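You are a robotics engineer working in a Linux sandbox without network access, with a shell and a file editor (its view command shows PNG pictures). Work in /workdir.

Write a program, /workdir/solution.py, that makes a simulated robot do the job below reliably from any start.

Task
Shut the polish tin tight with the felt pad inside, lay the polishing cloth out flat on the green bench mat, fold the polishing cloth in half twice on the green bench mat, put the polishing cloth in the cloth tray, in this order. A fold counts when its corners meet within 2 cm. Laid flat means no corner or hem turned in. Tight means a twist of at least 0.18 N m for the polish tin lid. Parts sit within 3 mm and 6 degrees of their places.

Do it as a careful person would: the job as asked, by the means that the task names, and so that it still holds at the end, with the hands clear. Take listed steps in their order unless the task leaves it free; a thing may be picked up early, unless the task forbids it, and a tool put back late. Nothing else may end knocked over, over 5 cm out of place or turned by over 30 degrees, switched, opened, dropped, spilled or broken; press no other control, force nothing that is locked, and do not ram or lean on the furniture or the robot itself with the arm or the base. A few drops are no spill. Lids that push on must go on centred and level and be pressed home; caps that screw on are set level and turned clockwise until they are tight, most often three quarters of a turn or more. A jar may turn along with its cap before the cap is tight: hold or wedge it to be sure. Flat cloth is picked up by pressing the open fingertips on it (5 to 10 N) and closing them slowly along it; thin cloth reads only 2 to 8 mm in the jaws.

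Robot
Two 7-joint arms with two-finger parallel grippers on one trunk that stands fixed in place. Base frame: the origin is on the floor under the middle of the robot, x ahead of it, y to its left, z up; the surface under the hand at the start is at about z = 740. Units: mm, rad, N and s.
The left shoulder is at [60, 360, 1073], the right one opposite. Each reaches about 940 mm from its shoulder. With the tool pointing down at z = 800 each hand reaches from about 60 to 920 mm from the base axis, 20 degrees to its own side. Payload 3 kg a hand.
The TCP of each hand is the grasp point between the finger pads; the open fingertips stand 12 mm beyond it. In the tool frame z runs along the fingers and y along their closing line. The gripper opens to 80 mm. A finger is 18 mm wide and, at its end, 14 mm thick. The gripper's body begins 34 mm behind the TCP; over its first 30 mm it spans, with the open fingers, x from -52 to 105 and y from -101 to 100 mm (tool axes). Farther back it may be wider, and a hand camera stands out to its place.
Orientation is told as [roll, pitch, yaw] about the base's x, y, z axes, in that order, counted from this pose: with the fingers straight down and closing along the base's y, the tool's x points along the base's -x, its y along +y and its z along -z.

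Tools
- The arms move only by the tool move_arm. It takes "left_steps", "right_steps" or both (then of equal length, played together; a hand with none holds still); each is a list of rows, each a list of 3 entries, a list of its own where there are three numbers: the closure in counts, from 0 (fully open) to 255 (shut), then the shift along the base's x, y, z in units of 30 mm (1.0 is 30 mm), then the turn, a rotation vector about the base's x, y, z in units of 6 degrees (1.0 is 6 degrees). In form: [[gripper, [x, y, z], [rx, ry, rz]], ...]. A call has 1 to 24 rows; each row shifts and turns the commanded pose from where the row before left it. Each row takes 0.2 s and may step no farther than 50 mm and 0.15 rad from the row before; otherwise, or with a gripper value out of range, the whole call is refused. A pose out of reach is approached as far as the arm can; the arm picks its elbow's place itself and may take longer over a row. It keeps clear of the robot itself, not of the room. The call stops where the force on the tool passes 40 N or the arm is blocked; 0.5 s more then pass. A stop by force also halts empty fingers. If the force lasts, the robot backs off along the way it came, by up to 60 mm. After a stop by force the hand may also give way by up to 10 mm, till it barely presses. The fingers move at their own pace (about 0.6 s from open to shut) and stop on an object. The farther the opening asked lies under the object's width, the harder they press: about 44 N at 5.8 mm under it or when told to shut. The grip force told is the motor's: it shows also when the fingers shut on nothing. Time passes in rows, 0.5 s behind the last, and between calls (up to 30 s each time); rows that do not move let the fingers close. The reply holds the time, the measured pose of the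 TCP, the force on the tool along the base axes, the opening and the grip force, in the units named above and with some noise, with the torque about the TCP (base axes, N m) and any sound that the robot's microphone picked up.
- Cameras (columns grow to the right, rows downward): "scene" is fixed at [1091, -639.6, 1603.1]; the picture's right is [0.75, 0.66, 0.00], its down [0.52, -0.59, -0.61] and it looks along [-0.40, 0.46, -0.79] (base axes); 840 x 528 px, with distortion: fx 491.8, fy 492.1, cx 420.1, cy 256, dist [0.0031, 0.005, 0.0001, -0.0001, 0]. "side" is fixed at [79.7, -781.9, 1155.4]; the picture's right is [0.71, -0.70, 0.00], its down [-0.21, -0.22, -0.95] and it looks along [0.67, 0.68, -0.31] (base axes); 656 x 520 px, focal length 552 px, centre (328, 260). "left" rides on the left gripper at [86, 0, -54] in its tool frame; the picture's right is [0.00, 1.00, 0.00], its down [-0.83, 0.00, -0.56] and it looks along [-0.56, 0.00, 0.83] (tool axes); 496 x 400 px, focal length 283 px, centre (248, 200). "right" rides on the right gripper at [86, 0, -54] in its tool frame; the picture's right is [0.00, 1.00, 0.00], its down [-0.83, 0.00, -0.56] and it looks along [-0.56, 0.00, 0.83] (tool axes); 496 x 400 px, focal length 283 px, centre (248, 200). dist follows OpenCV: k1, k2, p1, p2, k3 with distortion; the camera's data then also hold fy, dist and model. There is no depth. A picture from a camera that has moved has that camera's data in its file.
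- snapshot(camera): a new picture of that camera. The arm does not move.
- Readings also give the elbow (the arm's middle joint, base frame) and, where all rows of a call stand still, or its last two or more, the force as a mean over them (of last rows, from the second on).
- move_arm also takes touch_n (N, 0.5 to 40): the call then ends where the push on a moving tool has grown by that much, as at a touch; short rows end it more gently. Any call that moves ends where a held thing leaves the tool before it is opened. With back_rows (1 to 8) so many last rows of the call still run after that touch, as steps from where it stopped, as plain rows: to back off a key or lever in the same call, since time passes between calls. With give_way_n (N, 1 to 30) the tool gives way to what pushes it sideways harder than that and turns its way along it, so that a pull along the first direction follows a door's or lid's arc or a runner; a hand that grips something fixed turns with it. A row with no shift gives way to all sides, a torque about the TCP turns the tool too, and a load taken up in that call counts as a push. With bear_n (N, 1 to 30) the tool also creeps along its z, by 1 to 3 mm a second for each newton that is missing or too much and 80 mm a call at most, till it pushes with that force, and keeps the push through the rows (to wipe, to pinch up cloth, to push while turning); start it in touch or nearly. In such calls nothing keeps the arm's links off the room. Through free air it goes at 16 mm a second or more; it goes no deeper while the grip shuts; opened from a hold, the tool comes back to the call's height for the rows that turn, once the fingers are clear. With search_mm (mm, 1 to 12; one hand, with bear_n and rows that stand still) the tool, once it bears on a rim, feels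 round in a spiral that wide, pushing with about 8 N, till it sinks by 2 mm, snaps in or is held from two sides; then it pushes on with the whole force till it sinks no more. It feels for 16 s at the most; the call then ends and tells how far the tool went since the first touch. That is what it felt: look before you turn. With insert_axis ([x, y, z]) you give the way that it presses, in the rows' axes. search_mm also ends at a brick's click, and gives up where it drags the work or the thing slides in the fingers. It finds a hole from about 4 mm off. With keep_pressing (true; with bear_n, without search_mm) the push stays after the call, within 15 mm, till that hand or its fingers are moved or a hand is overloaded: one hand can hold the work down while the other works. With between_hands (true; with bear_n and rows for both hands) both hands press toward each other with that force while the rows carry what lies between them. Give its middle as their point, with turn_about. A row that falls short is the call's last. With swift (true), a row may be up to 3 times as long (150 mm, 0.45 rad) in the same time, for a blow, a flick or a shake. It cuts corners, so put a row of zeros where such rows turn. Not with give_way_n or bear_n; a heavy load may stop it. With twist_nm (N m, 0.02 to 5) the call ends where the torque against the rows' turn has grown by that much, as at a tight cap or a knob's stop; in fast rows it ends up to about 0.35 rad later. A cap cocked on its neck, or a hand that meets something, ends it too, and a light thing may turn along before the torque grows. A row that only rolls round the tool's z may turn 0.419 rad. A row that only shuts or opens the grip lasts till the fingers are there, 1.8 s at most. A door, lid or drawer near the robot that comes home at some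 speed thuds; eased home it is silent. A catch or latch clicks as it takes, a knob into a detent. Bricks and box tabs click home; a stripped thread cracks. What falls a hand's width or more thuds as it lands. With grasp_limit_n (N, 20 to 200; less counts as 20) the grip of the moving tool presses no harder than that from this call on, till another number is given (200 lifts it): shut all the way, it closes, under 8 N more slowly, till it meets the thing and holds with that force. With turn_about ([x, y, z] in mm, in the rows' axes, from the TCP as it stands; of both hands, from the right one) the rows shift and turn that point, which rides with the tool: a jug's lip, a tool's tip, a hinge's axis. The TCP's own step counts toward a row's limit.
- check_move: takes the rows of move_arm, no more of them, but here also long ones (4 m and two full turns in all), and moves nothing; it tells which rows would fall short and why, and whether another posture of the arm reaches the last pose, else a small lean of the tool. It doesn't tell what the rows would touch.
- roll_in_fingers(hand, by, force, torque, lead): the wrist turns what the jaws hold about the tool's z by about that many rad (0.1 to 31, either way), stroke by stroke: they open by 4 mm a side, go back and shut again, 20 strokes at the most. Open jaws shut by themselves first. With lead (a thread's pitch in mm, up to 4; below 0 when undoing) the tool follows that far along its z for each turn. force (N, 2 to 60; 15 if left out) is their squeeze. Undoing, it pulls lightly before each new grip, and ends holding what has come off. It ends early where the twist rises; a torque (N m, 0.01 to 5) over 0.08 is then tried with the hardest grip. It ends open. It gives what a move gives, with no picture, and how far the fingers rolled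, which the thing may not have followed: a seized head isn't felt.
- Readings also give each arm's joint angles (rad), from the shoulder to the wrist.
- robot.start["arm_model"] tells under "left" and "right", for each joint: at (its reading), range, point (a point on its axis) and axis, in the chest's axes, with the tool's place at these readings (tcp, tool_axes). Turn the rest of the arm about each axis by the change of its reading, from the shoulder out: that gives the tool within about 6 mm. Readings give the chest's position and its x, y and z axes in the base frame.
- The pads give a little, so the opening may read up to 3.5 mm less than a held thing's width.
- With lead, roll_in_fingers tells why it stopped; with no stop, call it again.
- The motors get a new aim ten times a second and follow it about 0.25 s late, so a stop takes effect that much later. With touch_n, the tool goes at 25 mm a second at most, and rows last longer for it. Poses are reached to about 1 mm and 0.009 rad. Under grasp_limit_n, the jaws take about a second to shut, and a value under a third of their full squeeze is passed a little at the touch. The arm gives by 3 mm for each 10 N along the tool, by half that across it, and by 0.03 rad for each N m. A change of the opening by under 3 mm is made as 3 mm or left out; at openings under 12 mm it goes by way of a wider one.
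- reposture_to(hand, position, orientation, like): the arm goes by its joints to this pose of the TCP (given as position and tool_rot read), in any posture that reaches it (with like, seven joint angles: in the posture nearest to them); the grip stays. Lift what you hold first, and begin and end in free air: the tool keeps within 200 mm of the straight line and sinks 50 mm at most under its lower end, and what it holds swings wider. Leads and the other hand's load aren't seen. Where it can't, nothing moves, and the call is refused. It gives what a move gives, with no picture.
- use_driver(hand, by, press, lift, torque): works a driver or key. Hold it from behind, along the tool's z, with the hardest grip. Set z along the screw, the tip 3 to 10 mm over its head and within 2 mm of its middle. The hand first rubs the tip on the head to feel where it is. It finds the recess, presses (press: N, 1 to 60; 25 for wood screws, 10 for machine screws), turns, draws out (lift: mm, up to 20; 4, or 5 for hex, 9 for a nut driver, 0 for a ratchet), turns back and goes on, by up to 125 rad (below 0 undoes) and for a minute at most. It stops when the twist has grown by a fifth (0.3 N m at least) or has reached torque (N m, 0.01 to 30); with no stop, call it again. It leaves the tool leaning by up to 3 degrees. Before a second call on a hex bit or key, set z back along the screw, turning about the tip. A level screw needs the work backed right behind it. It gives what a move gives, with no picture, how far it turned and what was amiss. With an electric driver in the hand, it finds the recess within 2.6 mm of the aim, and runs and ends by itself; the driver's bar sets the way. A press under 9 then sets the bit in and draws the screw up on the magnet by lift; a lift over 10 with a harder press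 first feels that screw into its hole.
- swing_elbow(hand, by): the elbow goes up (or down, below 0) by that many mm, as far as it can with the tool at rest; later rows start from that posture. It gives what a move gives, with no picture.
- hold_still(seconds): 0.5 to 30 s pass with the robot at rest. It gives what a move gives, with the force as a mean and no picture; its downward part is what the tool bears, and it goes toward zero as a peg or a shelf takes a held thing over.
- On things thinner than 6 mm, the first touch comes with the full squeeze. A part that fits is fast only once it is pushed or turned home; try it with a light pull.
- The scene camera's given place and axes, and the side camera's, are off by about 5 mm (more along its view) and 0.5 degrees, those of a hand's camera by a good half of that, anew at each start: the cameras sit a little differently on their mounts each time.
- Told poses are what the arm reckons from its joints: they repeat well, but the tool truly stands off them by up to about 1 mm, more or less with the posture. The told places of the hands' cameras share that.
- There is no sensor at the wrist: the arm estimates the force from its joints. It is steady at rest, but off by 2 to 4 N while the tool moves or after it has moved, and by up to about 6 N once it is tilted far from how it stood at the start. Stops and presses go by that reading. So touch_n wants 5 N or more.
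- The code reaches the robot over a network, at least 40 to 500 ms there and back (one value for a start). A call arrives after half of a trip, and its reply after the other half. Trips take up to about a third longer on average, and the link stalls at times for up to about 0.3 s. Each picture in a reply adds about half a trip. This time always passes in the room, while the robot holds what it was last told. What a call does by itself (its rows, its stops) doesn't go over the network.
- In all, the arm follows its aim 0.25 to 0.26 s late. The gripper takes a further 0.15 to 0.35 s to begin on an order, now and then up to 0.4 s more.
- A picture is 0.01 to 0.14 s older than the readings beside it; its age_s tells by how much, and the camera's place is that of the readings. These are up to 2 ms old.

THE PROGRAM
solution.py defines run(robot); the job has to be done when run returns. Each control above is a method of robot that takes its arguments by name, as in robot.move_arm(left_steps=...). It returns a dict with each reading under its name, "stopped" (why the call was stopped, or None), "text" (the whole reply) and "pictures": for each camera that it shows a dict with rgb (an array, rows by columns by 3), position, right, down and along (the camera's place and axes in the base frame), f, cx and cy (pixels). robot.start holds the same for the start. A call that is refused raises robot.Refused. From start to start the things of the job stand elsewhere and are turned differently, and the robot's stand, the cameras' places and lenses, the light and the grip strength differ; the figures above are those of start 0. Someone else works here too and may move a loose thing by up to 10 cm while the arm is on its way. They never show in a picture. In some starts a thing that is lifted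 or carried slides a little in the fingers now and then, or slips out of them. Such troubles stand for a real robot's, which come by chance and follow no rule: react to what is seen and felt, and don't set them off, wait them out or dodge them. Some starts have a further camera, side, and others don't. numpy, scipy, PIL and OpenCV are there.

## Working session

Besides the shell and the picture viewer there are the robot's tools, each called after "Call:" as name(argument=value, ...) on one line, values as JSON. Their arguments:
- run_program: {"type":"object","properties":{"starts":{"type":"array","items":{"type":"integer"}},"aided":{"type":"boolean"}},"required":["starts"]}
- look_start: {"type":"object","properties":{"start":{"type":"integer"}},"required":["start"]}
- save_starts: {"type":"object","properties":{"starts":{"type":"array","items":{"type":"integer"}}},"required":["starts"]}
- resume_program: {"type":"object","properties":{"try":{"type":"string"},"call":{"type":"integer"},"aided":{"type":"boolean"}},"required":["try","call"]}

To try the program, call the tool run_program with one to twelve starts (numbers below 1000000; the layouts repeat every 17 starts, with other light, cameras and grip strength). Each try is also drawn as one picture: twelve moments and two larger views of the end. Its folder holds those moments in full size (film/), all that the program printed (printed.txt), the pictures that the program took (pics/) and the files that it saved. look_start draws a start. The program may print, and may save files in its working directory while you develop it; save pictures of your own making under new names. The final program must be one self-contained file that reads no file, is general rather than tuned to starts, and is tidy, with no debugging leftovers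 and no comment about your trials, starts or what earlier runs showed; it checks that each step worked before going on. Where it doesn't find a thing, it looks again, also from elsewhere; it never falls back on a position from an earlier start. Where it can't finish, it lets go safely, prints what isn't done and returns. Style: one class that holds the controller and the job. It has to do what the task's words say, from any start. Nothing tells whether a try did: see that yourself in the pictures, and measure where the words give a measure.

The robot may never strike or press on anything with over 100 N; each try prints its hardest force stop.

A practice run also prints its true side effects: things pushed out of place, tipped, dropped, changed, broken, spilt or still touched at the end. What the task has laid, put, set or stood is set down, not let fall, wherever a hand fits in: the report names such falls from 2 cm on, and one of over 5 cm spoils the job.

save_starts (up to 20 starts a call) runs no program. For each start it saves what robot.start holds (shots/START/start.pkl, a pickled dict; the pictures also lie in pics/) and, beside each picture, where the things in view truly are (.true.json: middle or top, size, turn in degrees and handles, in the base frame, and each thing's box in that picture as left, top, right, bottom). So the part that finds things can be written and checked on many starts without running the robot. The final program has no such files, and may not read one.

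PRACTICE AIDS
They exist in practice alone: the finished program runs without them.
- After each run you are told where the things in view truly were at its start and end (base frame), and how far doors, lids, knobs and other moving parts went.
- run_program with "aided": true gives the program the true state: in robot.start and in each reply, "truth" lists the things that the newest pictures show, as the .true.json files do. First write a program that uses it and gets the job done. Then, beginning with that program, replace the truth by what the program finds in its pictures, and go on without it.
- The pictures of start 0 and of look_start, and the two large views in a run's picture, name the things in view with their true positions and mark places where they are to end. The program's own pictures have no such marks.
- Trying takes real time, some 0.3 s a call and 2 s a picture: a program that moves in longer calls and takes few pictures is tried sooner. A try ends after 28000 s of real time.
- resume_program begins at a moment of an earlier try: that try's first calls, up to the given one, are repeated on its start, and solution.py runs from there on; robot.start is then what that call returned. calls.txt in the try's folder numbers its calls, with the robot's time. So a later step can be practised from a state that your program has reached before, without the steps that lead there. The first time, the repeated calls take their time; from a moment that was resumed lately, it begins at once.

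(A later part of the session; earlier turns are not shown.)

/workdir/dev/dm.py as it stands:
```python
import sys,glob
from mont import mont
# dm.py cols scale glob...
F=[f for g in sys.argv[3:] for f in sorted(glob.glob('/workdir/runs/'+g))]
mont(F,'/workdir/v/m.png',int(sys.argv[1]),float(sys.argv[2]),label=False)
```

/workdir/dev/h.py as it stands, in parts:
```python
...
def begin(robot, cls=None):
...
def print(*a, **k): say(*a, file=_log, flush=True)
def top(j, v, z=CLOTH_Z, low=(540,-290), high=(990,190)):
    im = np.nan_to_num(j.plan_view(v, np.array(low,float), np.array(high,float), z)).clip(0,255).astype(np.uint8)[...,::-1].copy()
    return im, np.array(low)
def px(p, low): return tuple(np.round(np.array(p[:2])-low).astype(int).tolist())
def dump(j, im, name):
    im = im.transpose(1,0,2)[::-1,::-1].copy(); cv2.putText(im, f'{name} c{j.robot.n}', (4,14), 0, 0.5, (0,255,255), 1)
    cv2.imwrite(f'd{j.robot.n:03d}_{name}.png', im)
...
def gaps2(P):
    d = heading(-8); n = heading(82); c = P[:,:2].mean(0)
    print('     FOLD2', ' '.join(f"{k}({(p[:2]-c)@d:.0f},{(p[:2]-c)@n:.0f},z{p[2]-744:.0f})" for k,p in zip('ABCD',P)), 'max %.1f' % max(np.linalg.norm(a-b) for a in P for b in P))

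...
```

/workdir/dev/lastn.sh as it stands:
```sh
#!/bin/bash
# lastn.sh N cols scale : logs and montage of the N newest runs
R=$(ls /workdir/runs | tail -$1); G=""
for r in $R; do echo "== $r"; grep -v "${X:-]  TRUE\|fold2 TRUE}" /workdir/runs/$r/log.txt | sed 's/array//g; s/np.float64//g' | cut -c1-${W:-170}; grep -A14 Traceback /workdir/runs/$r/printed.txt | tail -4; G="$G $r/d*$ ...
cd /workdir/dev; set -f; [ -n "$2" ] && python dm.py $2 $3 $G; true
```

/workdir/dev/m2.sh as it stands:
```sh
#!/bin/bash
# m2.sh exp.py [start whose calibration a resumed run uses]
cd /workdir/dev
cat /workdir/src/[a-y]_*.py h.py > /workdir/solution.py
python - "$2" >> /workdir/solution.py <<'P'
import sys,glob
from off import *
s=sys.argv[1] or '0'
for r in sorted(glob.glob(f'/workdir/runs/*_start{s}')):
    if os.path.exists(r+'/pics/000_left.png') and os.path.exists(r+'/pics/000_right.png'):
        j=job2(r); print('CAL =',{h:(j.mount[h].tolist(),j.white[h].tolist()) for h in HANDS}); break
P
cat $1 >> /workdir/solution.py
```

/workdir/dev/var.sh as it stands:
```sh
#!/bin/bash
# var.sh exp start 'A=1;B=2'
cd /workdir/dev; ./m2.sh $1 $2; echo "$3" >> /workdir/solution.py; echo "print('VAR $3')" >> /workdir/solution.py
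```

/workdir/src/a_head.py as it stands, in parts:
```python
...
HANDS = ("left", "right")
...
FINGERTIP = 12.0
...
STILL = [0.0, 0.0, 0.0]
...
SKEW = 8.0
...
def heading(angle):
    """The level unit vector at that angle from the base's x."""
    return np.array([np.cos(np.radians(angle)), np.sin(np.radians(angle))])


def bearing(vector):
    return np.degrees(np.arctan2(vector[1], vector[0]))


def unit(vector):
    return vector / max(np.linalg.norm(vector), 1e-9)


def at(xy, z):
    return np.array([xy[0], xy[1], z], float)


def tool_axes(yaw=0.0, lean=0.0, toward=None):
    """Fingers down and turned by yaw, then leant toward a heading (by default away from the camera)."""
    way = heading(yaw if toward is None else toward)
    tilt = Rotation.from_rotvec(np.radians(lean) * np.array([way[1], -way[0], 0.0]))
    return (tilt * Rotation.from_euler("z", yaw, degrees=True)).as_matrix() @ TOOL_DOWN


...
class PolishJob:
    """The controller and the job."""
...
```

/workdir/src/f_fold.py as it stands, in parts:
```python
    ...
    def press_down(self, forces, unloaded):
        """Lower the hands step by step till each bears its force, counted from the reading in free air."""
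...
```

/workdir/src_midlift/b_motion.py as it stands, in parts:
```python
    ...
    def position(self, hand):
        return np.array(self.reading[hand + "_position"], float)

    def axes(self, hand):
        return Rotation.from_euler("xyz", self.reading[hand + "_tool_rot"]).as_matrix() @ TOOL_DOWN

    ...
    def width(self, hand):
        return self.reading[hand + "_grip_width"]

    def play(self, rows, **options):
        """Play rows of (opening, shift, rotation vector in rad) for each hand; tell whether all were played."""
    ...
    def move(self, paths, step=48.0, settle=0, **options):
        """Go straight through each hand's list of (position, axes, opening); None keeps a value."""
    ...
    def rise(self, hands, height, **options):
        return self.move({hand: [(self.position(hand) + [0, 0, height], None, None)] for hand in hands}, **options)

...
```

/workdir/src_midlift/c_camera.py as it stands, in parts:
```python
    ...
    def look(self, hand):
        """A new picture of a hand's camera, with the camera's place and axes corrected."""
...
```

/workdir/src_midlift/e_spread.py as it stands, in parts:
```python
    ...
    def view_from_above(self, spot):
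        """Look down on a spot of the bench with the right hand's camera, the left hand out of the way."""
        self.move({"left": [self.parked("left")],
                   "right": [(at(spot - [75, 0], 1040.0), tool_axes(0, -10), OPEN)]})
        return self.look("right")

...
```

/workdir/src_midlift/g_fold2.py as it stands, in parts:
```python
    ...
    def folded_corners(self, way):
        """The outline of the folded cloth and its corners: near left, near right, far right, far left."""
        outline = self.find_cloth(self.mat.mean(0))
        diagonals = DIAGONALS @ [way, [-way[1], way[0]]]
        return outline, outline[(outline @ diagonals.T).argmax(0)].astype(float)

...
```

View /workdir/v/m.png

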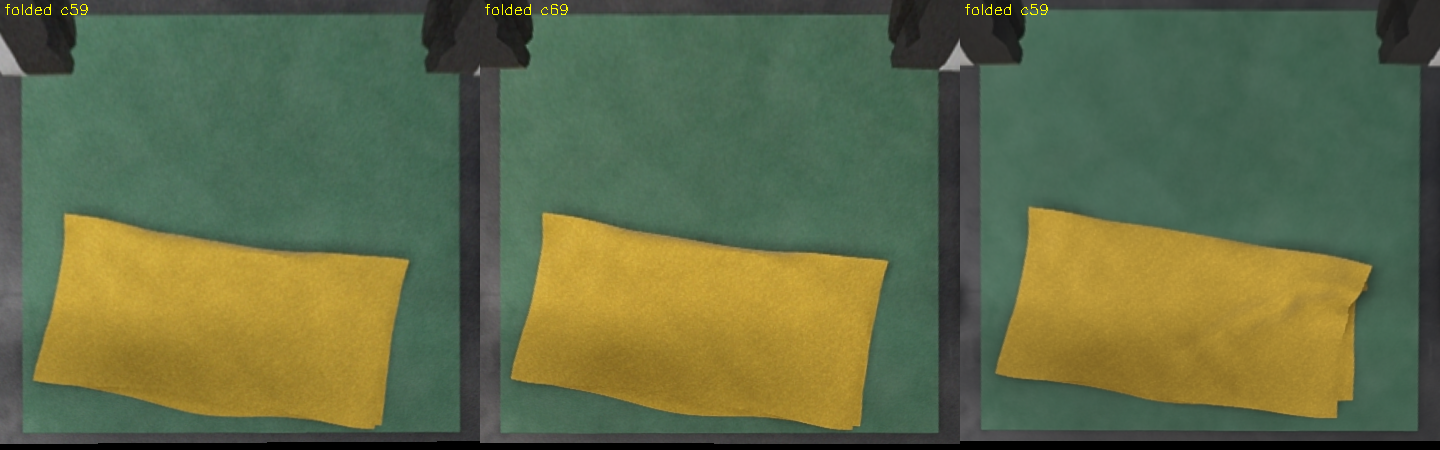

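```bash
cd /workdir; cat > dev/e79.py <<'P'
def hand(j,name,h):
    im=j.look(h)['rgb'].clip(0,255).astype(np.uint8)[...,::-1]; cv2.imwrite(f'd{j.robot.n:03d}_{name}{h[0]}.png', cv2.resize(im[110:380,113:383],None,fx=1,fy=1,interpolation=cv2.INTER_CUBIC))
def both(j,name):
    for h in HANDS: hand(j,name,h)
def T(j): return np.array(j.robot.truth['polishing cloth']['own_corners'])
PIN=42.;OUT=4.;FO=dict(left=10.,right=10.);IN=dict(left=12.,right=14.);LL=20.;TILT=3.;H=0.85;LAG=1;PICS=1;REL=0;BIAS=(0,0)
def axes_of(a,h,lean,trail):
    return Rotation.from_rotvec(np.radians(trail)*at(heading(a-180),0)).as_matrix()@(tool_axes(a-180,lean) if h=='left' else tool_axes(a))
def fold2(j):
    o,t=PolishJob.folded_corners(j,heading(-SKEW)); P0=T(j); side=unit(t[3]-t[2]); way=np.array([side[1],-side[0]]); a=bearing(way)+180
    w=PIN+OUT
    ends={'left':(t[1],t[0],way),'right':(t[2],t[3],-way)}
    spot={h:p+i*IN[h]+side*(PIN-w/2) for h,(p,q,i) in ends.items()}
    goal={h:q+i*IN[h]-side*(PIN-2+BIAS[0])+way*BIAS[1] for h,(p,q,i) in ends.items()}
    AX=lambda h,tr: axes_of(a,h,LL,tr)
    tip=lambda h,p,z,tr: at(p,z)-at(FINGERTIP*AX(h,tr)[:2,2],0)
    j.move({h:[(tip(h,spot[h],830,TILT),AX(h,TILT),w)] for h in HANDS})
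    j.move({h:[(tip(h,spot[h],790,TILT),None,w)] for h in HANDS},settle=3); un=j.reading
    j.move({h:[(tip(h,spot[h],761,TILT),None,w)] for h in HANDS},step=10.,settle=3)
    j.press_down(FO,un)
    if PICS: both(j,'press')
    n=5; ops=[w*(1-(k+1)/n) for k in range(n)]+[0.]*(LAG+1); sh=[STILL]*LAG+[at(side*(w-4)/2/n,0)]*n+[STILL]
    j.play({h:[(op,s,STILL) for op,s in zip(ops,sh)] for h in HANDS},grasp_limit_n=200)
    j.play({h:[(0.,[0,0,0.33*FO[h]],STILL)]*2+[(0.,STILL,STILL)]*3 for h in HANDS})
    print('  pinched',[j.width(h) for h in HANDS])
    if PICS: both(j,'pinch')
    else: j.look('left')
    print('PULL',(T(j)-P0)[:,:2]@side)
    start={h:j.position(h)[:2]+FINGERTIP*j.axes(h)[:2,2] for h in HANDS}
    path={h:[] for h in HANDS}
    for th in np.radians(np.arange(15,181,15)):
        f=(1-np.cos(th))/2
        for h in HANDS:
            tr=TILT+(18-TILT)*f if h=='right' else TILT
            path[h].append((tip(h,start[h]+(goal[h]-start[h])*f,763+3*f+H*128*np.sin(th),tr),AX(h,tr),None))
    j.move(path,step=18.)
    if PICS: both(j,'laid')
    if REL==0:
        j.play({h:[(op,at(side*5,0),STILL) for op in (10,20,30,40)]+[(40,STILL,STILL)]*2 for h in HANDS})
    j.rise(HANDS,60.)
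    v=j.view_from_above(np.array([700,0.])); P=T(j); im,low=top(j,v,low=(550,-95),high=(820,175))
    for p, k in zip(P, ((255,0,0),(0,0,255),(255,0,255),(255,255,0))): cv2.circle(im, px(p,low), 2, k, 1)
    dump(j,im,'fold2'); gaps2(P); print('MOVED',(P-P0)[0,:2],(P-P0)[3,:2])
def run(robot):
    j = begin(robot, Dev); j.mat=np.array([[552,-267],[979,168.]]); fold2(j)
P
dev/var.sh e79.py 67 'X=0'
```

```text
(no output)
```

Call:
resume_program(try="126_start67", call=57, aided=true)

```text
start 67: the program crashed; ended at 143 s after 5 calls; force stops 0; side effects: none; picture: runs/127_start67/film.png
truly, at the start (base frame, mm): polish tin middle [697.0, 284.0, 760.0], turned -88.0 degrees; felt pad middle [760.0, 357.0, 746.0], turned -83.0 degrees; polish tin lid middle [804.0, 240.0, 746.0], turned -113.0 degrees; polishing cloth middle [765.0, -29.0, 759.0], its own corners [[660.0, 30.0, 745.0], [696.0, -147.0, 745.0], [853.0, -97.0, 745.0], [822.0, 87.0, 745.0]], 33% lying open; green bench mat top [765.0, -50.0, 744.0], turned -90.0 degrees; cloth tray top [765.0, -415.0, 744.0], turned -90.0 degrees; cloth tray middle [765.0, -415.0, 755.0], turned -90.0 degrees
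truly, at the end (base frame, mm): polish tin middle [697.0, 284.0, 760.0], turned -88.0 degrees; felt pad middle [760.0, 357.0, 746.0], turned -83.0 degrees; polish tin lid middle [804.0, 240.0, 746.0], turned -113.0 degrees; polishing cloth middle [662.0, -31.0, 746.0], its own corners [[608.0, 157.0, 747.0], [559.0, -183.0, 746.0], [563.0, -190.0, 745.0], [613.0, 148.0, 745.0]], 52% lying open; green bench mat top [765.0, -50.0, 744.0], turned -90.0 degrees; cloth tray top [765.0, -415.0, 744.0], turned -90.0 degrees; cloth tray middle [765.0, -415.0, 755.0], turned -90.0 degrees
Traceback (most recent call last):
  File "solution.py", line 1082, in run
    j = begin(robot, Dev); j.mat=np.array([[552,-267],[979,168.]]); fold2(j)
                                                                    ~~~~~^^^
  File "solution.py", line 1057, in fold2
    j.press_down(FO,un)
    ~~~~~~~~~~~~^^^^^^^
  File "solution.py", line 653, in press_down
    lack = {hand: force + unloaded[hand + "_mean force"][2] - self.reading.get(hand + "_mean force", STILL)[2]
                          ~~~~~~~~^^^^^^^^^^^^^^^^^^^^^^
KeyError: 'left_mean force'
```

```bash
cd /workdir; X='zzz' dev/lastn.sh 1 7 0.85
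```

```text
== 127_start67
VAR X=0
  [3] stop=None ('l', [588.0, -72.3, 852.9], [0.4, -0.3, 0.8], 45.8) ('r', [713.7, -171.8, 869.0], [2.4, -0.7, 1.0], 46.0) left hand OOR: row 18 (row 18: the arm would me
  [4] stop=None ('l', [587.1, -78.2, 848.8], [1.2, -0.3, 1.2], 45.8) ('r', [715.4, -180.5, 842.5], [2.8, -0.2, -1.0], 46.0) left hand OOR: row 1 (row 1: the arm would mee
  [5] stop=None ('l', [586.6, -81.2, 847.0], [1.3, -0.1, 1.6], 45.8) ('r', [715.9, -182.4, 836.9], [1.5, 0.3, 0.5], 46.0) left hand OOR: row 1 (row 1: the arm would meet 
  File "solution.py", line 653, in press_down
    lack = {hand: force + unloaded[hand + "_mean force"][2] - self.reading.get(hand + "_mean force", STILL)[2]
                          ~~~~~~~~^^^^^^^^^^^^^^^^^^^^^^
KeyError: 'left_mean force'Traceback (most recent call last):
  File "/workdir/dev/dm.py", line 5, in <module>
    mont(F,'/workdir/v/m.png',int(sys.argv[1]),float(sys.argv[2]),label=False)
    ~~~~^^^^^^^^^^^^^^^^^^^^^^^^^^^^^^^^^^^^^^^^^^^^^^^^^^^^^^^^^^^^^^^^^^^^^^
  File "/workdir/dev/mont.py", line 9, in mont
    H=max(i.shape[0] for i in ims); W=max(i.shape[1] for i in ims)
ValueError: max() iterable argument is empty
```

View /workdir/v/m.png

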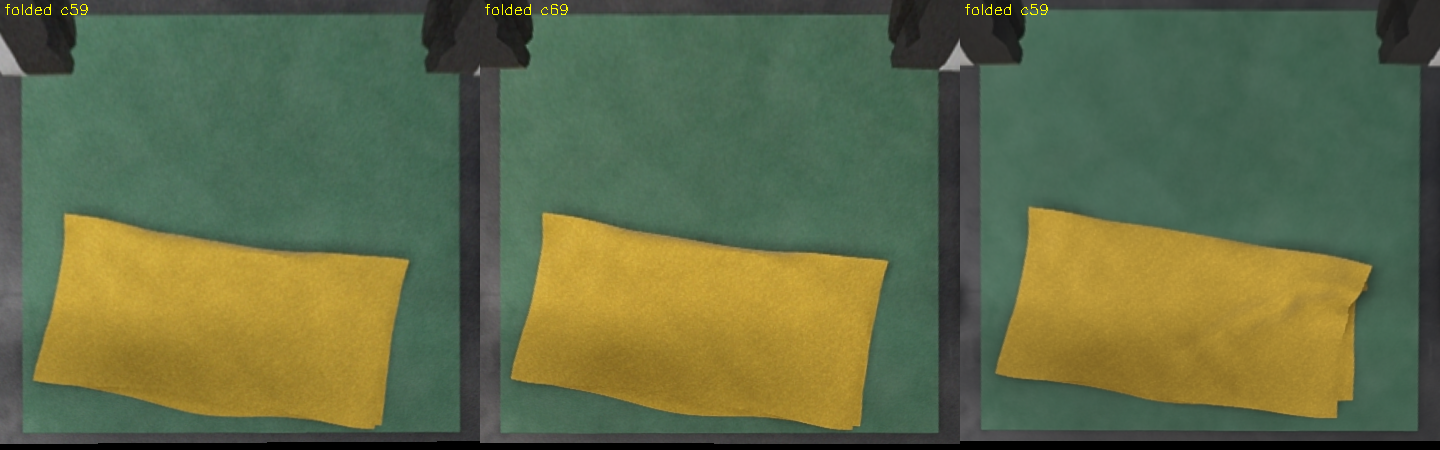

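```bash
cd /workdir; wc -l src/*.py; cat src/a_head.py src/b_motion.py
```

```text
   96 src/a_head.py
   69 src/b_motion.py
   89 src/c_camera.py
  217 src/d_tin.py
  155 src/e_spread.py
  106 src/f_fold.py
  101 src/g_fold2.py
   59 src/h_tray.py
   48 src/i_job.py
  940 total
"""Shut the polish tin over its pad, then spread, fold twice and put away the polishing cloth.

Lengths are in mm and angles in degrees, in the base frame, unless a name says otherwise.
"""
import collections
import itertools

import cv2
import numpy as np
from scipy.ndimage import gaussian_filter1d, map_coordinates, maximum_filter, minimum_filter1d
from scipy.optimize import least_squares
from scipy.spatial.transform import Rotation

STEPS = ("shut the polish tin over the felt pad", "lay the cloth out flat", "fold the cloth twice",
         "put the cloth in the tray")
HANDS = ("left", "right")
SHOULDER = {"left": np.array([60.0, 360.0, 1073.0]), "right": np.array([60.0, -360.0, 1073.0])}
TOOL_DOWN = np.diag([-1.0, 1.0, -1.0])
CAMERA_PLACE = np.array([86.0, 0.0, -54.0])
CAMERA_AXES = np.array([[0.0, 1.0, 0.0], [-0.8264, 0.0, -0.563], [-0.563, 0.0, 0.8264]])
OPEN = 80.0
FINGERTIP = 12.0
FINGER_HALF_WIDTH = 9.0
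DRAG_REACH = 866.0
STILL = [0.0, 0.0, 0.0]

Disc = collections.namedtuple("Disc", "name radius top warm clear")
PAD = Disc("felt pad", 20.8, 752.0, False, 0.8)
LID = Disc("lid", 28.9, 752.0, False, 0.65)
TIN = Disc("tin", 23.5, 780.0, True, 0.82)
PAD_IN_TIN = Disc("felt pad", 20.8, 779.0, False, 0.75)
LID_ON_TIN = Disc("lidded tin", 28.5, 783.0, False, 0.65)
HOVER_Z = 822.0
NECK_Z = 788.6
TABLE_Z = 740.0
MAT_Z = 744.0
TRAY_RIM_Z = 770.0
CLOTH_Z = 745.5
CLOTH_SIDE = 339.0
DIAGONALS = np.array([[-1.0, 1.0], [-1.0, -1.0], [1.0, -1.0], [1.0, 1.0]])
SHEAR = 2.0
TENSION = 1.0
SKEW = 8.0
SPINE_HEADING = 262.0
LAY_PATH = ((220.0, 935.0), (210.0, 915.0), (160.0, 888.0), (105.0, 848.0), (60.0, 808.0), (30.0, 778.0), (18.0, 768.0))
INSET=12.0;LEAD=(0.5,0.5);WR=49.;FORCE=14.;LFORCE=10.;OFF=dict(left=1.5,right=0.);W1=58.;SLIDE=24.;SLIDE1=35.
Z1=805.;Z2=820.;Z3=815.;RW=44.;RX=55;RA=0;RO=0;WAY=-60;GOAL=(-5,-12)


class Unfinished(Exception):
    """A step of the job could not be done."""


def heading(angle):
    """The level unit vector at that angle from the base's x."""
    return np.array([np.cos(np.radians(angle)), np.sin(np.radians(angle))])


def bearing(vector):
    return np.degrees(np.arctan2(vector[1], vector[0]))


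def unit(vector):
    return vector / max(np.linalg.norm(vector), 1e-9)


def at(xy, z):
    return np.array([xy[0], xy[1], z], float)


def tool_axes(yaw=0.0, lean=0.0, toward=None):
    """Fingers down and turned by yaw, then leant toward a heading (by default away from the camera)."""
    way = heading(yaw if toward is None else toward)
    tilt = Rotation.from_rotvec(np.radians(lean) * np.array([way[1], -way[0], 0.0]))
    return (tilt * Rotation.from_euler("z", yaw, degrees=True)).as_matrix() @ TOOL_DOWN


def closure(opening):
    return float(np.clip(255.0 * (1.0 - opening / OPEN), 0.0, 255.0))


class PolishJob:
    """The controller and the job."""

    def __init__(self, robot):
        self.robot = robot
        self.reading = robot.start
        self.opening = {hand: min(self.width(hand), OPEN) for hand in HANDS}
        self.mount = {hand: np.zeros(6) for hand in HANDS}
        self.white = {hand: np.ones(3) for hand in HANDS}
        self.mat = None
        self.tin = None
        self.view = None
        self.neighbours = []
        self.steps_done = 0

    # ------------------------------------------------------------------ arms

    def position(self, hand):
        return np.array(self.reading[hand + "_position"], float)

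    def axes(self, hand):
        return Rotation.from_euler("xyz", self.reading[hand + "_tool_rot"]).as_matrix() @ TOOL_DOWN

    def yaw(self, hand):
        """The hand's turn about the vertical, counted within the wrist's range."""
        low = -235.0 if hand == "left" else -125.0
        return (bearing(-self.axes(hand)[:, 0]) - low) % 360.0 + low

    def width(self, hand):
        return self.reading[hand + "_grip_width"]

    def play(self, rows, **options):
        """Play rows of (opening, shift, rotation vector in rad) for each hand; tell whether all were played."""
        for first in range(0, len(next(iter(rows.values()))), 24):
            steps = {}
            for hand, own in rows.items():
                own = own[first:first + 24]
                self.opening[hand] = own[-1][0]
                steps[hand + "_steps"] = [
                    [closure(opening), (np.array(shift) / 30.0).tolist(), (np.degrees(turn) / 6.0).tolist()]
                    for opening, shift, turn in own]
            self.reading = self.robot.move_arm(**steps, **options)
            if self.reading["stopped"] or "out of reach" in self.reading["text"]:
                return False
        return True

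    def move(self, paths, step=48.0, settle=0, **options):
        """Go straight through each hand's list of (position, axes, opening); None keeps a value."""
        now = {hand: (self.position(hand), self.axes(hand), self.opening[hand]) for hand in paths}
        rows = {hand: [] for hand in paths}
        for goals in zip(*paths.values()):
            legs = {}
            for hand, goal in zip(paths, goals):
                goal = tuple(old if new is None else new for old, new in zip(now[hand], goal))
                turn = Rotation.from_matrix(goal[1] @ now[hand][1].T).as_rotvec()
                legs[hand] = (goal[2], goal[0] - now[hand][0], turn)
                now[hand] = goal
            count = max(int(max(np.linalg.norm(shift) / step, np.linalg.norm(turn) / 0.14)) + 1
                        for _, shift, turn in legs.values())
            for hand, (opening, shift, turn) in legs.items():
                rows[hand] += [(opening, shift / count, turn / count)] * count
        for hand in rows:
            rows[hand] += [(now[hand][2], STILL, STILL)] * settle
        return self.play(rows, **options)

    def rise(self, hands, height, **options):
        return self.move({hand: [(self.position(hand) + [0, 0, height], None, None)] for hand in hands}, **options)

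    @staticmethod
    def within_reach(hand, position, axes):
        """Whether the wrist, 207 mm behind the TCP and 88 mm off its axis, lies within the arm's length."""
        wrist = position - 207.0 * axes[:, 2] - SHOULDER[hand]
        along = wrist @ axes[:, 2]
        return np.hypot(along, np.linalg.norm(wrist - along * axes[:, 2]) - 88.0) <= 702.0

    def lean_to_reach(self, hand, position, yaw=None, most=45):
        """The least lean away from the shoulder that reaches a place, and the tool's axes with it."""
        outward = bearing(position - SHOULDER[hand])
        for lean in range(most + 1):
            axes = tool_axes(outward if yaw is None else yaw, lean, outward)
            if self.within_reach(hand, position, axes):
                break
        return lean, axes
```

```bash
cd /workdir; cat src/f_fold.py src/g_fold2.py
```

```text
    # --------------------------------------------------------------- folding

    def pair(self, middle, z, angle, half, lean=0.0, trail=0.0):
        """Poses of both hands at the ends of a line, fingers closing across it and cameras outside.

        The left wrist leans outward and the right one aside, which keeps the arms apart on a short line.
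        """
        left, right = at(middle + half * heading(angle), z), at(middle - half * heading(angle), z)
        axes = tool_axes(angle - 180.0, lean) if lean else self.lean_to_reach("left", left, angle - 180.0)[1]
        return {"left": (left, axes, None),
                "right": (right, tool_axes(angle, trail, angle - 90.0), None)}

    def carry(self, pairs, **options):
        return self.move({hand: [poses[hand] for poses in pairs] for hand in HANDS}, **options)

    @staticmethod
    def edge_on(outline, spot, way):
        """Where a line through a spot crosses the outline, nearest to that spot."""
        aside = np.abs((outline - spot) @ [-way[1], way[0]])
        along = (outline - spot) @ way
        near = along[(aside < 30.0) & (np.abs(along) < 40.0)]
        return spot + way * np.median(near) if len(near) else spot

    def press_down(self, forces, unloaded):
        """Lower the hands step by step till each bears its force, counted from the reading in free air."""
        for _ in range(6):
            lack = {hand: force + unloaded[hand + "_mean force"][2] - self.reading.get(hand + "_mean force", STILL)[2]
                    for hand, force in forces.items()}
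            print("  lack", np.array(list(lack.values())), np.array([self.position(hand)[2] for hand in forces]))
            if all(abs(force) < 1.5 for force in lack.values()):
                return
            self.play({hand: [(self.opening[hand], [0, 0, -np.clip(0.6 * force, -3.0, 6.0)], STILL)]
                       + [(self.opening[hand], STILL, STILL)] * 4 for hand, force in lack.items()})

    def pinch(self, grips, opening):
        """Press the open fingertips on the cloth and close them along it; grips maps a hand to (spot, axes, force)."""
        for _ in range(4):
            self.move({hand: [(at(spot, 790.0), axes, opening)] for hand, (spot, axes, _) in grips.items()}, settle=3)
            unloaded = self.reading
            self.move({hand: [(at(spot, 761.0), axes, opening)] for hand, (spot, axes, _) in grips.items()},
                      step=10.0, settle=3)
            self.press_down({hand: force for hand, (_, _, force) in grips.items()}, unloaded)
            self.play({hand: [(0.0, STILL, STILL)] for hand in grips}, grasp_limit_n=200)
            self.play({hand: [(0.0, [0, 0, 0.25 * force], STILL)] * 2 + [(0.0, STILL, STILL)] * 4
                       for hand, (_, _, force) in grips.items()})
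            print("  pinched", [self.width(hand) for hand in grips])
            grips = {hand: grip for hand, grip in grips.items() if not 1.2 < self.width(hand) < 12.0}
            if not grips:
                return True
            opening += 6.0
        return False

    def put_back(self, grips):
        """Lower the hands to where they took the cloth."""
        self.move({hand: [(at(spot, max(self.position(hand)[2] - 40.0, 766.0)), axes, None), (at(spot, 766.0), axes, None)]
                   for hand, (spot, axes, _) in grips.items()}, step=15.0)

    def let_go(self, hands, opening=22.0):
        self.move({hand: [(None, None, opening)] for hand in hands}, settle=1)
        self.rise(hands, 60.0)

    def lift_cloth(self, grips, opening, poses):
        """Pinch the cloth with both hands and lift it through the poses; a hand that loses it pinches again."""
        empty = grips
        for _ in range(4):
            if not self.pinch(empty, opening):
                break
            if self.carry(poses, step=20.0):
                return True
            self.put_back(grips)
            empty = {hand: grip for hand, grip in grips.items() if self.width(hand) < 1.2}
            print("  lost", list(empty))
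            if not empty:
                break
        return False

    def lay_over(self, crease, angle, way, half, slide, *leans):
        """Draw the hanging cloth over the mat, so that its layers trail out taut, and let go at the crease."""
        poses = [self.pair(crease - way * back + heading(angle) * slide * min((back - 18.0) / 87.0, 1.0), z, angle, half,
                           *leans) for back, z in LAY_PATH]
        return self.carry(poses[:1], step=25.0, settle=3) and self.carry(poses[1:], step=18.0)

    def fold_across(self, corners):
        """Lift the flat cloth by the middle of its side hems and lay it down doubled."""
        hems = {"left": corners[[0, 3]], "right": corners[[1, 2]]}
        middle, line = corners.mean(0), hems["left"].mean(0) - hems["right"].mean(0)
        hover = self.pair(middle, 905.0, bearing(line), CLOTH_SIDE / 2 - 10.0)
        self.move({hand: [(*hover[hand][:2], OPEN)] for hand in HANDS}, settle=2)
        spots = {}
        for hand, inward in (("left", -unit(line)), ("right", unit(line))):
            outline = self.patch([self.look(hand)], "yellow", CLOTH_Z)
            if outline is None:
                return False
            middle = self.corners_near(outline, hems[hand]).mean(0)
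            spots[hand] = self.edge_on(outline, middle, inward) + 16.0 * inward + [OFF[hand], 0.0]
        middle, line = (spots["left"] + spots["right"]) / 2, spots["left"] - spots["right"]
        angle, half = bearing(line), np.linalg.norm(line) / 2
        grips = {"left": (spots["left"], tool_axes(angle - 180.0), 8.0), "right": (spots["right"], tool_axes(angle), 8.0)}
        way = heading(-SKEW)
        crease = np.array([self.mat[0, 0] + 193.0, self.mat[:, 1].mean() + 2.0])
        done = (self.lift_cloth(grips, W1, [self.pair(middle, z, angle, half + TENSION) for z in (850.0, 945.0)])
                and self.lay_over(crease, 90.0 - SKEW, way, half + TENSION, SLIDE1))
        if not done:
            self.put_back(grips)
        self.let_go(HANDS)
        return done

    def peer_at(self, targets):
        """Close, slanting pictures of the cloth; targets maps a hand to (spot, heading to look along)."""
        paths = {hand: [self.parked(hand)] for hand in HANDS}
        for hand, (spot, way) in targets.items():
            axes = tool_axes(bearing(way), 12.0)
            camera = at(spot, CLOTH_Z) - 150.0 * axes @ CAMERA_AXES[2]
            paths[hand] = [(camera - axes @ CAMERA_PLACE, axes, OPEN)]
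        self.move(paths, settle=2)
        return {hand: self.look(hand) for hand in targets}

    def layer_edges(self, view, spot, inward, length, widest=25.0):
        """How far inward of a spot the cloth begins, and how much farther an upper layer's dark edge lies (or 0)."""
        depths, sides = np.arange(-25.0, widest + 25.0, 0.25), np.arange(-length / 2, length / 2 + 0.1, 1.0)
        spots = spot + depths[None, :, None] * inward + sides[:, None, None] * np.array([-inward[1], inward[0]])
        rgb = np.nan_to_num(self.colours(view, spots, CLOTH_Z))
        begins = (np.cumsum(self.painted(rgb, "yellow"), axis=1) > 4).argmax(1) - 4
        shade = np.log(cv2.GaussianBlur(rgb[..., 0], (0, 0), sigmaX=1.2, sigmaY=1.0) + 5.0)
        valley = np.minimum(np.roll(shade, 6, axis=1), np.roll(shade, -6, axis=1)) - shade
        gaps, slopes = np.meshgrid(np.arange(2.0, widest, 0.25), np.arange(-0.16, 0.161, 0.01))
        hem = np.polyval(np.polyfit(sides, depths[begins], 1), sides)
        lines = hem + gaps[..., None] + slopes[..., None] * sides
        darkness = map_coordinates(valley, np.broadcast_arrays(np.arange(len(sides)), (lines - depths[0]) * 4), order=1)
        darkness = darkness.clip(-0.1, 0.1).mean(2)
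        self.dark = darkness.max()
        return hem.mean(), gaps.flat[darkness.argmax()] * (darkness.max() > 0.02)

    def folded_corners(self, way):
        """The outline of the folded cloth and its corners: near left, near right, far right, far left."""
        outline = self.find_cloth(self.mat.mean(0))
        diagonals = DIAGONALS @ [way, [-way[1], way[0]]]
        return outline, outline[(outline @ diagonals.T).argmax(0)].astype(float)

    @staticmethod
    def is_rectangle(outline, length, width):
        sides = sorted(cv2.minAreaRect(outline)[1])
        print("  rect", np.array(sides), round(cv2.contourArea(outline) / (length * width), 2))
        return (-20.0 < sides[1] - length < 45.0 and -20.0 < sides[0] - width < 45.0
                and 0.88 < cv2.contourArea(outline) / (length * width) < 1.25)

    def match_corners(self):
        """Slide the upper layer of the once folded cloth till the corners meet; give its outline and tips, or None."""
        for attempt in range(5):
            outline, tips = self.folded_corners(heading(-SKEW))
            if not self.is_rectangle(outline, CLOTH_SIDE, CLOTH_SIDE / 2):
                break
            side = unit(tips[3] - tips[2])
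            way = np.array([side[1], -side[0]])
            ends = {"left": (tips[0], tips[3], -side), "right": (tips[1], tips[2], side)}
            views = self.peer_at({hand: (tip, way + inward) for hand, (tip, _, inward) in ends.items()})
            aside, short = np.zeros(2), {}
            for hand, (tip, end, inward) in ends.items():
                aside += inward * self.layer_edges(views[hand], tip + 28.0 * way, inward, 26.0)[1]
                excess = max(2.0 * (end - tip) @ way - CLOTH_SIDE, 0.0)
                widest = max(25.0, excess + 15.0)
                short[hand] = self.layer_edges(views[hand], tip + 28.0 * inward, way, 26.0, widest)[1] or -excess
            print("  match", "aside", aside @ side, "short", short)
            if np.linalg.norm(aside) < 4.0 + attempt and all(-14.0 < gap < 7.0 + attempt for gap in short.values()):
                return outline, tips
            strokes = {}
            for hand, (tip, end, inward) in ends.items():
                shift = -aside - 5.0 * unit(aside) - way * (short[hand] + 3.0) * (not -14.0 < short[hand] < 4.0)
                start = (end - 70.0 * way if shift @ way > 0 else tip + (max(short[hand], 0.0) + 22.0) * way)
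                start = start + inward * (22.0 + max(aside @ inward, 0.0))
                strokes[hand] = (start, start + shift)
            self.drag(strokes)
        return None

    def fold_along(self, outline, tips):
        """Lift the doubled cloth by the middle of its hems and of its crease and lay it down in four layers."""
        hem, back = tips[:2].mean(0), tips[2:].mean(0)
        way = unit(back - hem)
        side = np.array([-way[1], way[0]])
        stations = [np.mean([self.edge_on(outline, spot + sign * CLOTH_SIDE / 2 * side, side) for sign in (-1, 1)], 0)
                    for spot in (hem + 40.0 * way, back - 40.0 * way)]
        print("  MID edge-tips", (stations[0] - hem) @ side, (stations[1] - back) @ side)
        hem = hem + side * ((stations[0] - hem) @ side + LEAD[0])
        back = back + side * ((stations[1] - back) @ side + LEAD[1])
        back = self.edge_on(outline, back, way) - INSET * way
        way = unit(back - hem)
        for _ in range(3):
            view = self.peer_at({"left": (hem, way)})["left"]
            edges = np.array([self.layer_edges(view, hem + aside * side, way, 30.0) for aside in (-26.0, 26.0)])
            lower, upper = edges[:, 0].max(), edges.sum(1).min()
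            print("  edges", edges.ravel())
            if upper - lower > 10.5:
                break
            start = hem + way * (upper + 16.0)
            self.drag({"left": (start, start + way * (15.0 - upper + lower))})
        hem = hem + way * (max(lower + 3.5, upper - 8.5) + 3.8)
        middle, half, angle = (hem + back) / 2, np.linalg.norm(back - hem) / 2, bearing(way) + 180.0
        hover = self.pair(middle, 830.0, angle, half, 24.0)
        self.move({hand: [hover[hand]] for hand in HANDS})
        grips = {"left": (hem, hover["left"][1], LFORCE), "right": (back, tool_axes(angle), FORCE)}
        poses = [self.pair(middle, z, angle, half + TENSION, 24.0, trail) for z, trail in ((810.0, 0.0), (945.0, 15.0))]
        done = (self.lift_cloth(grips, WR, poses)
                and self.lay_over(self.mat[0] + [130.0, 60.0], SPINE_HEADING - 90.0, heading(SPINE_HEADING), half + TENSION, SLIDE, 24.0, 18.0))
        if not done:
            self.put_back(grips)
        self.let_go(HANDS)
        return done
```

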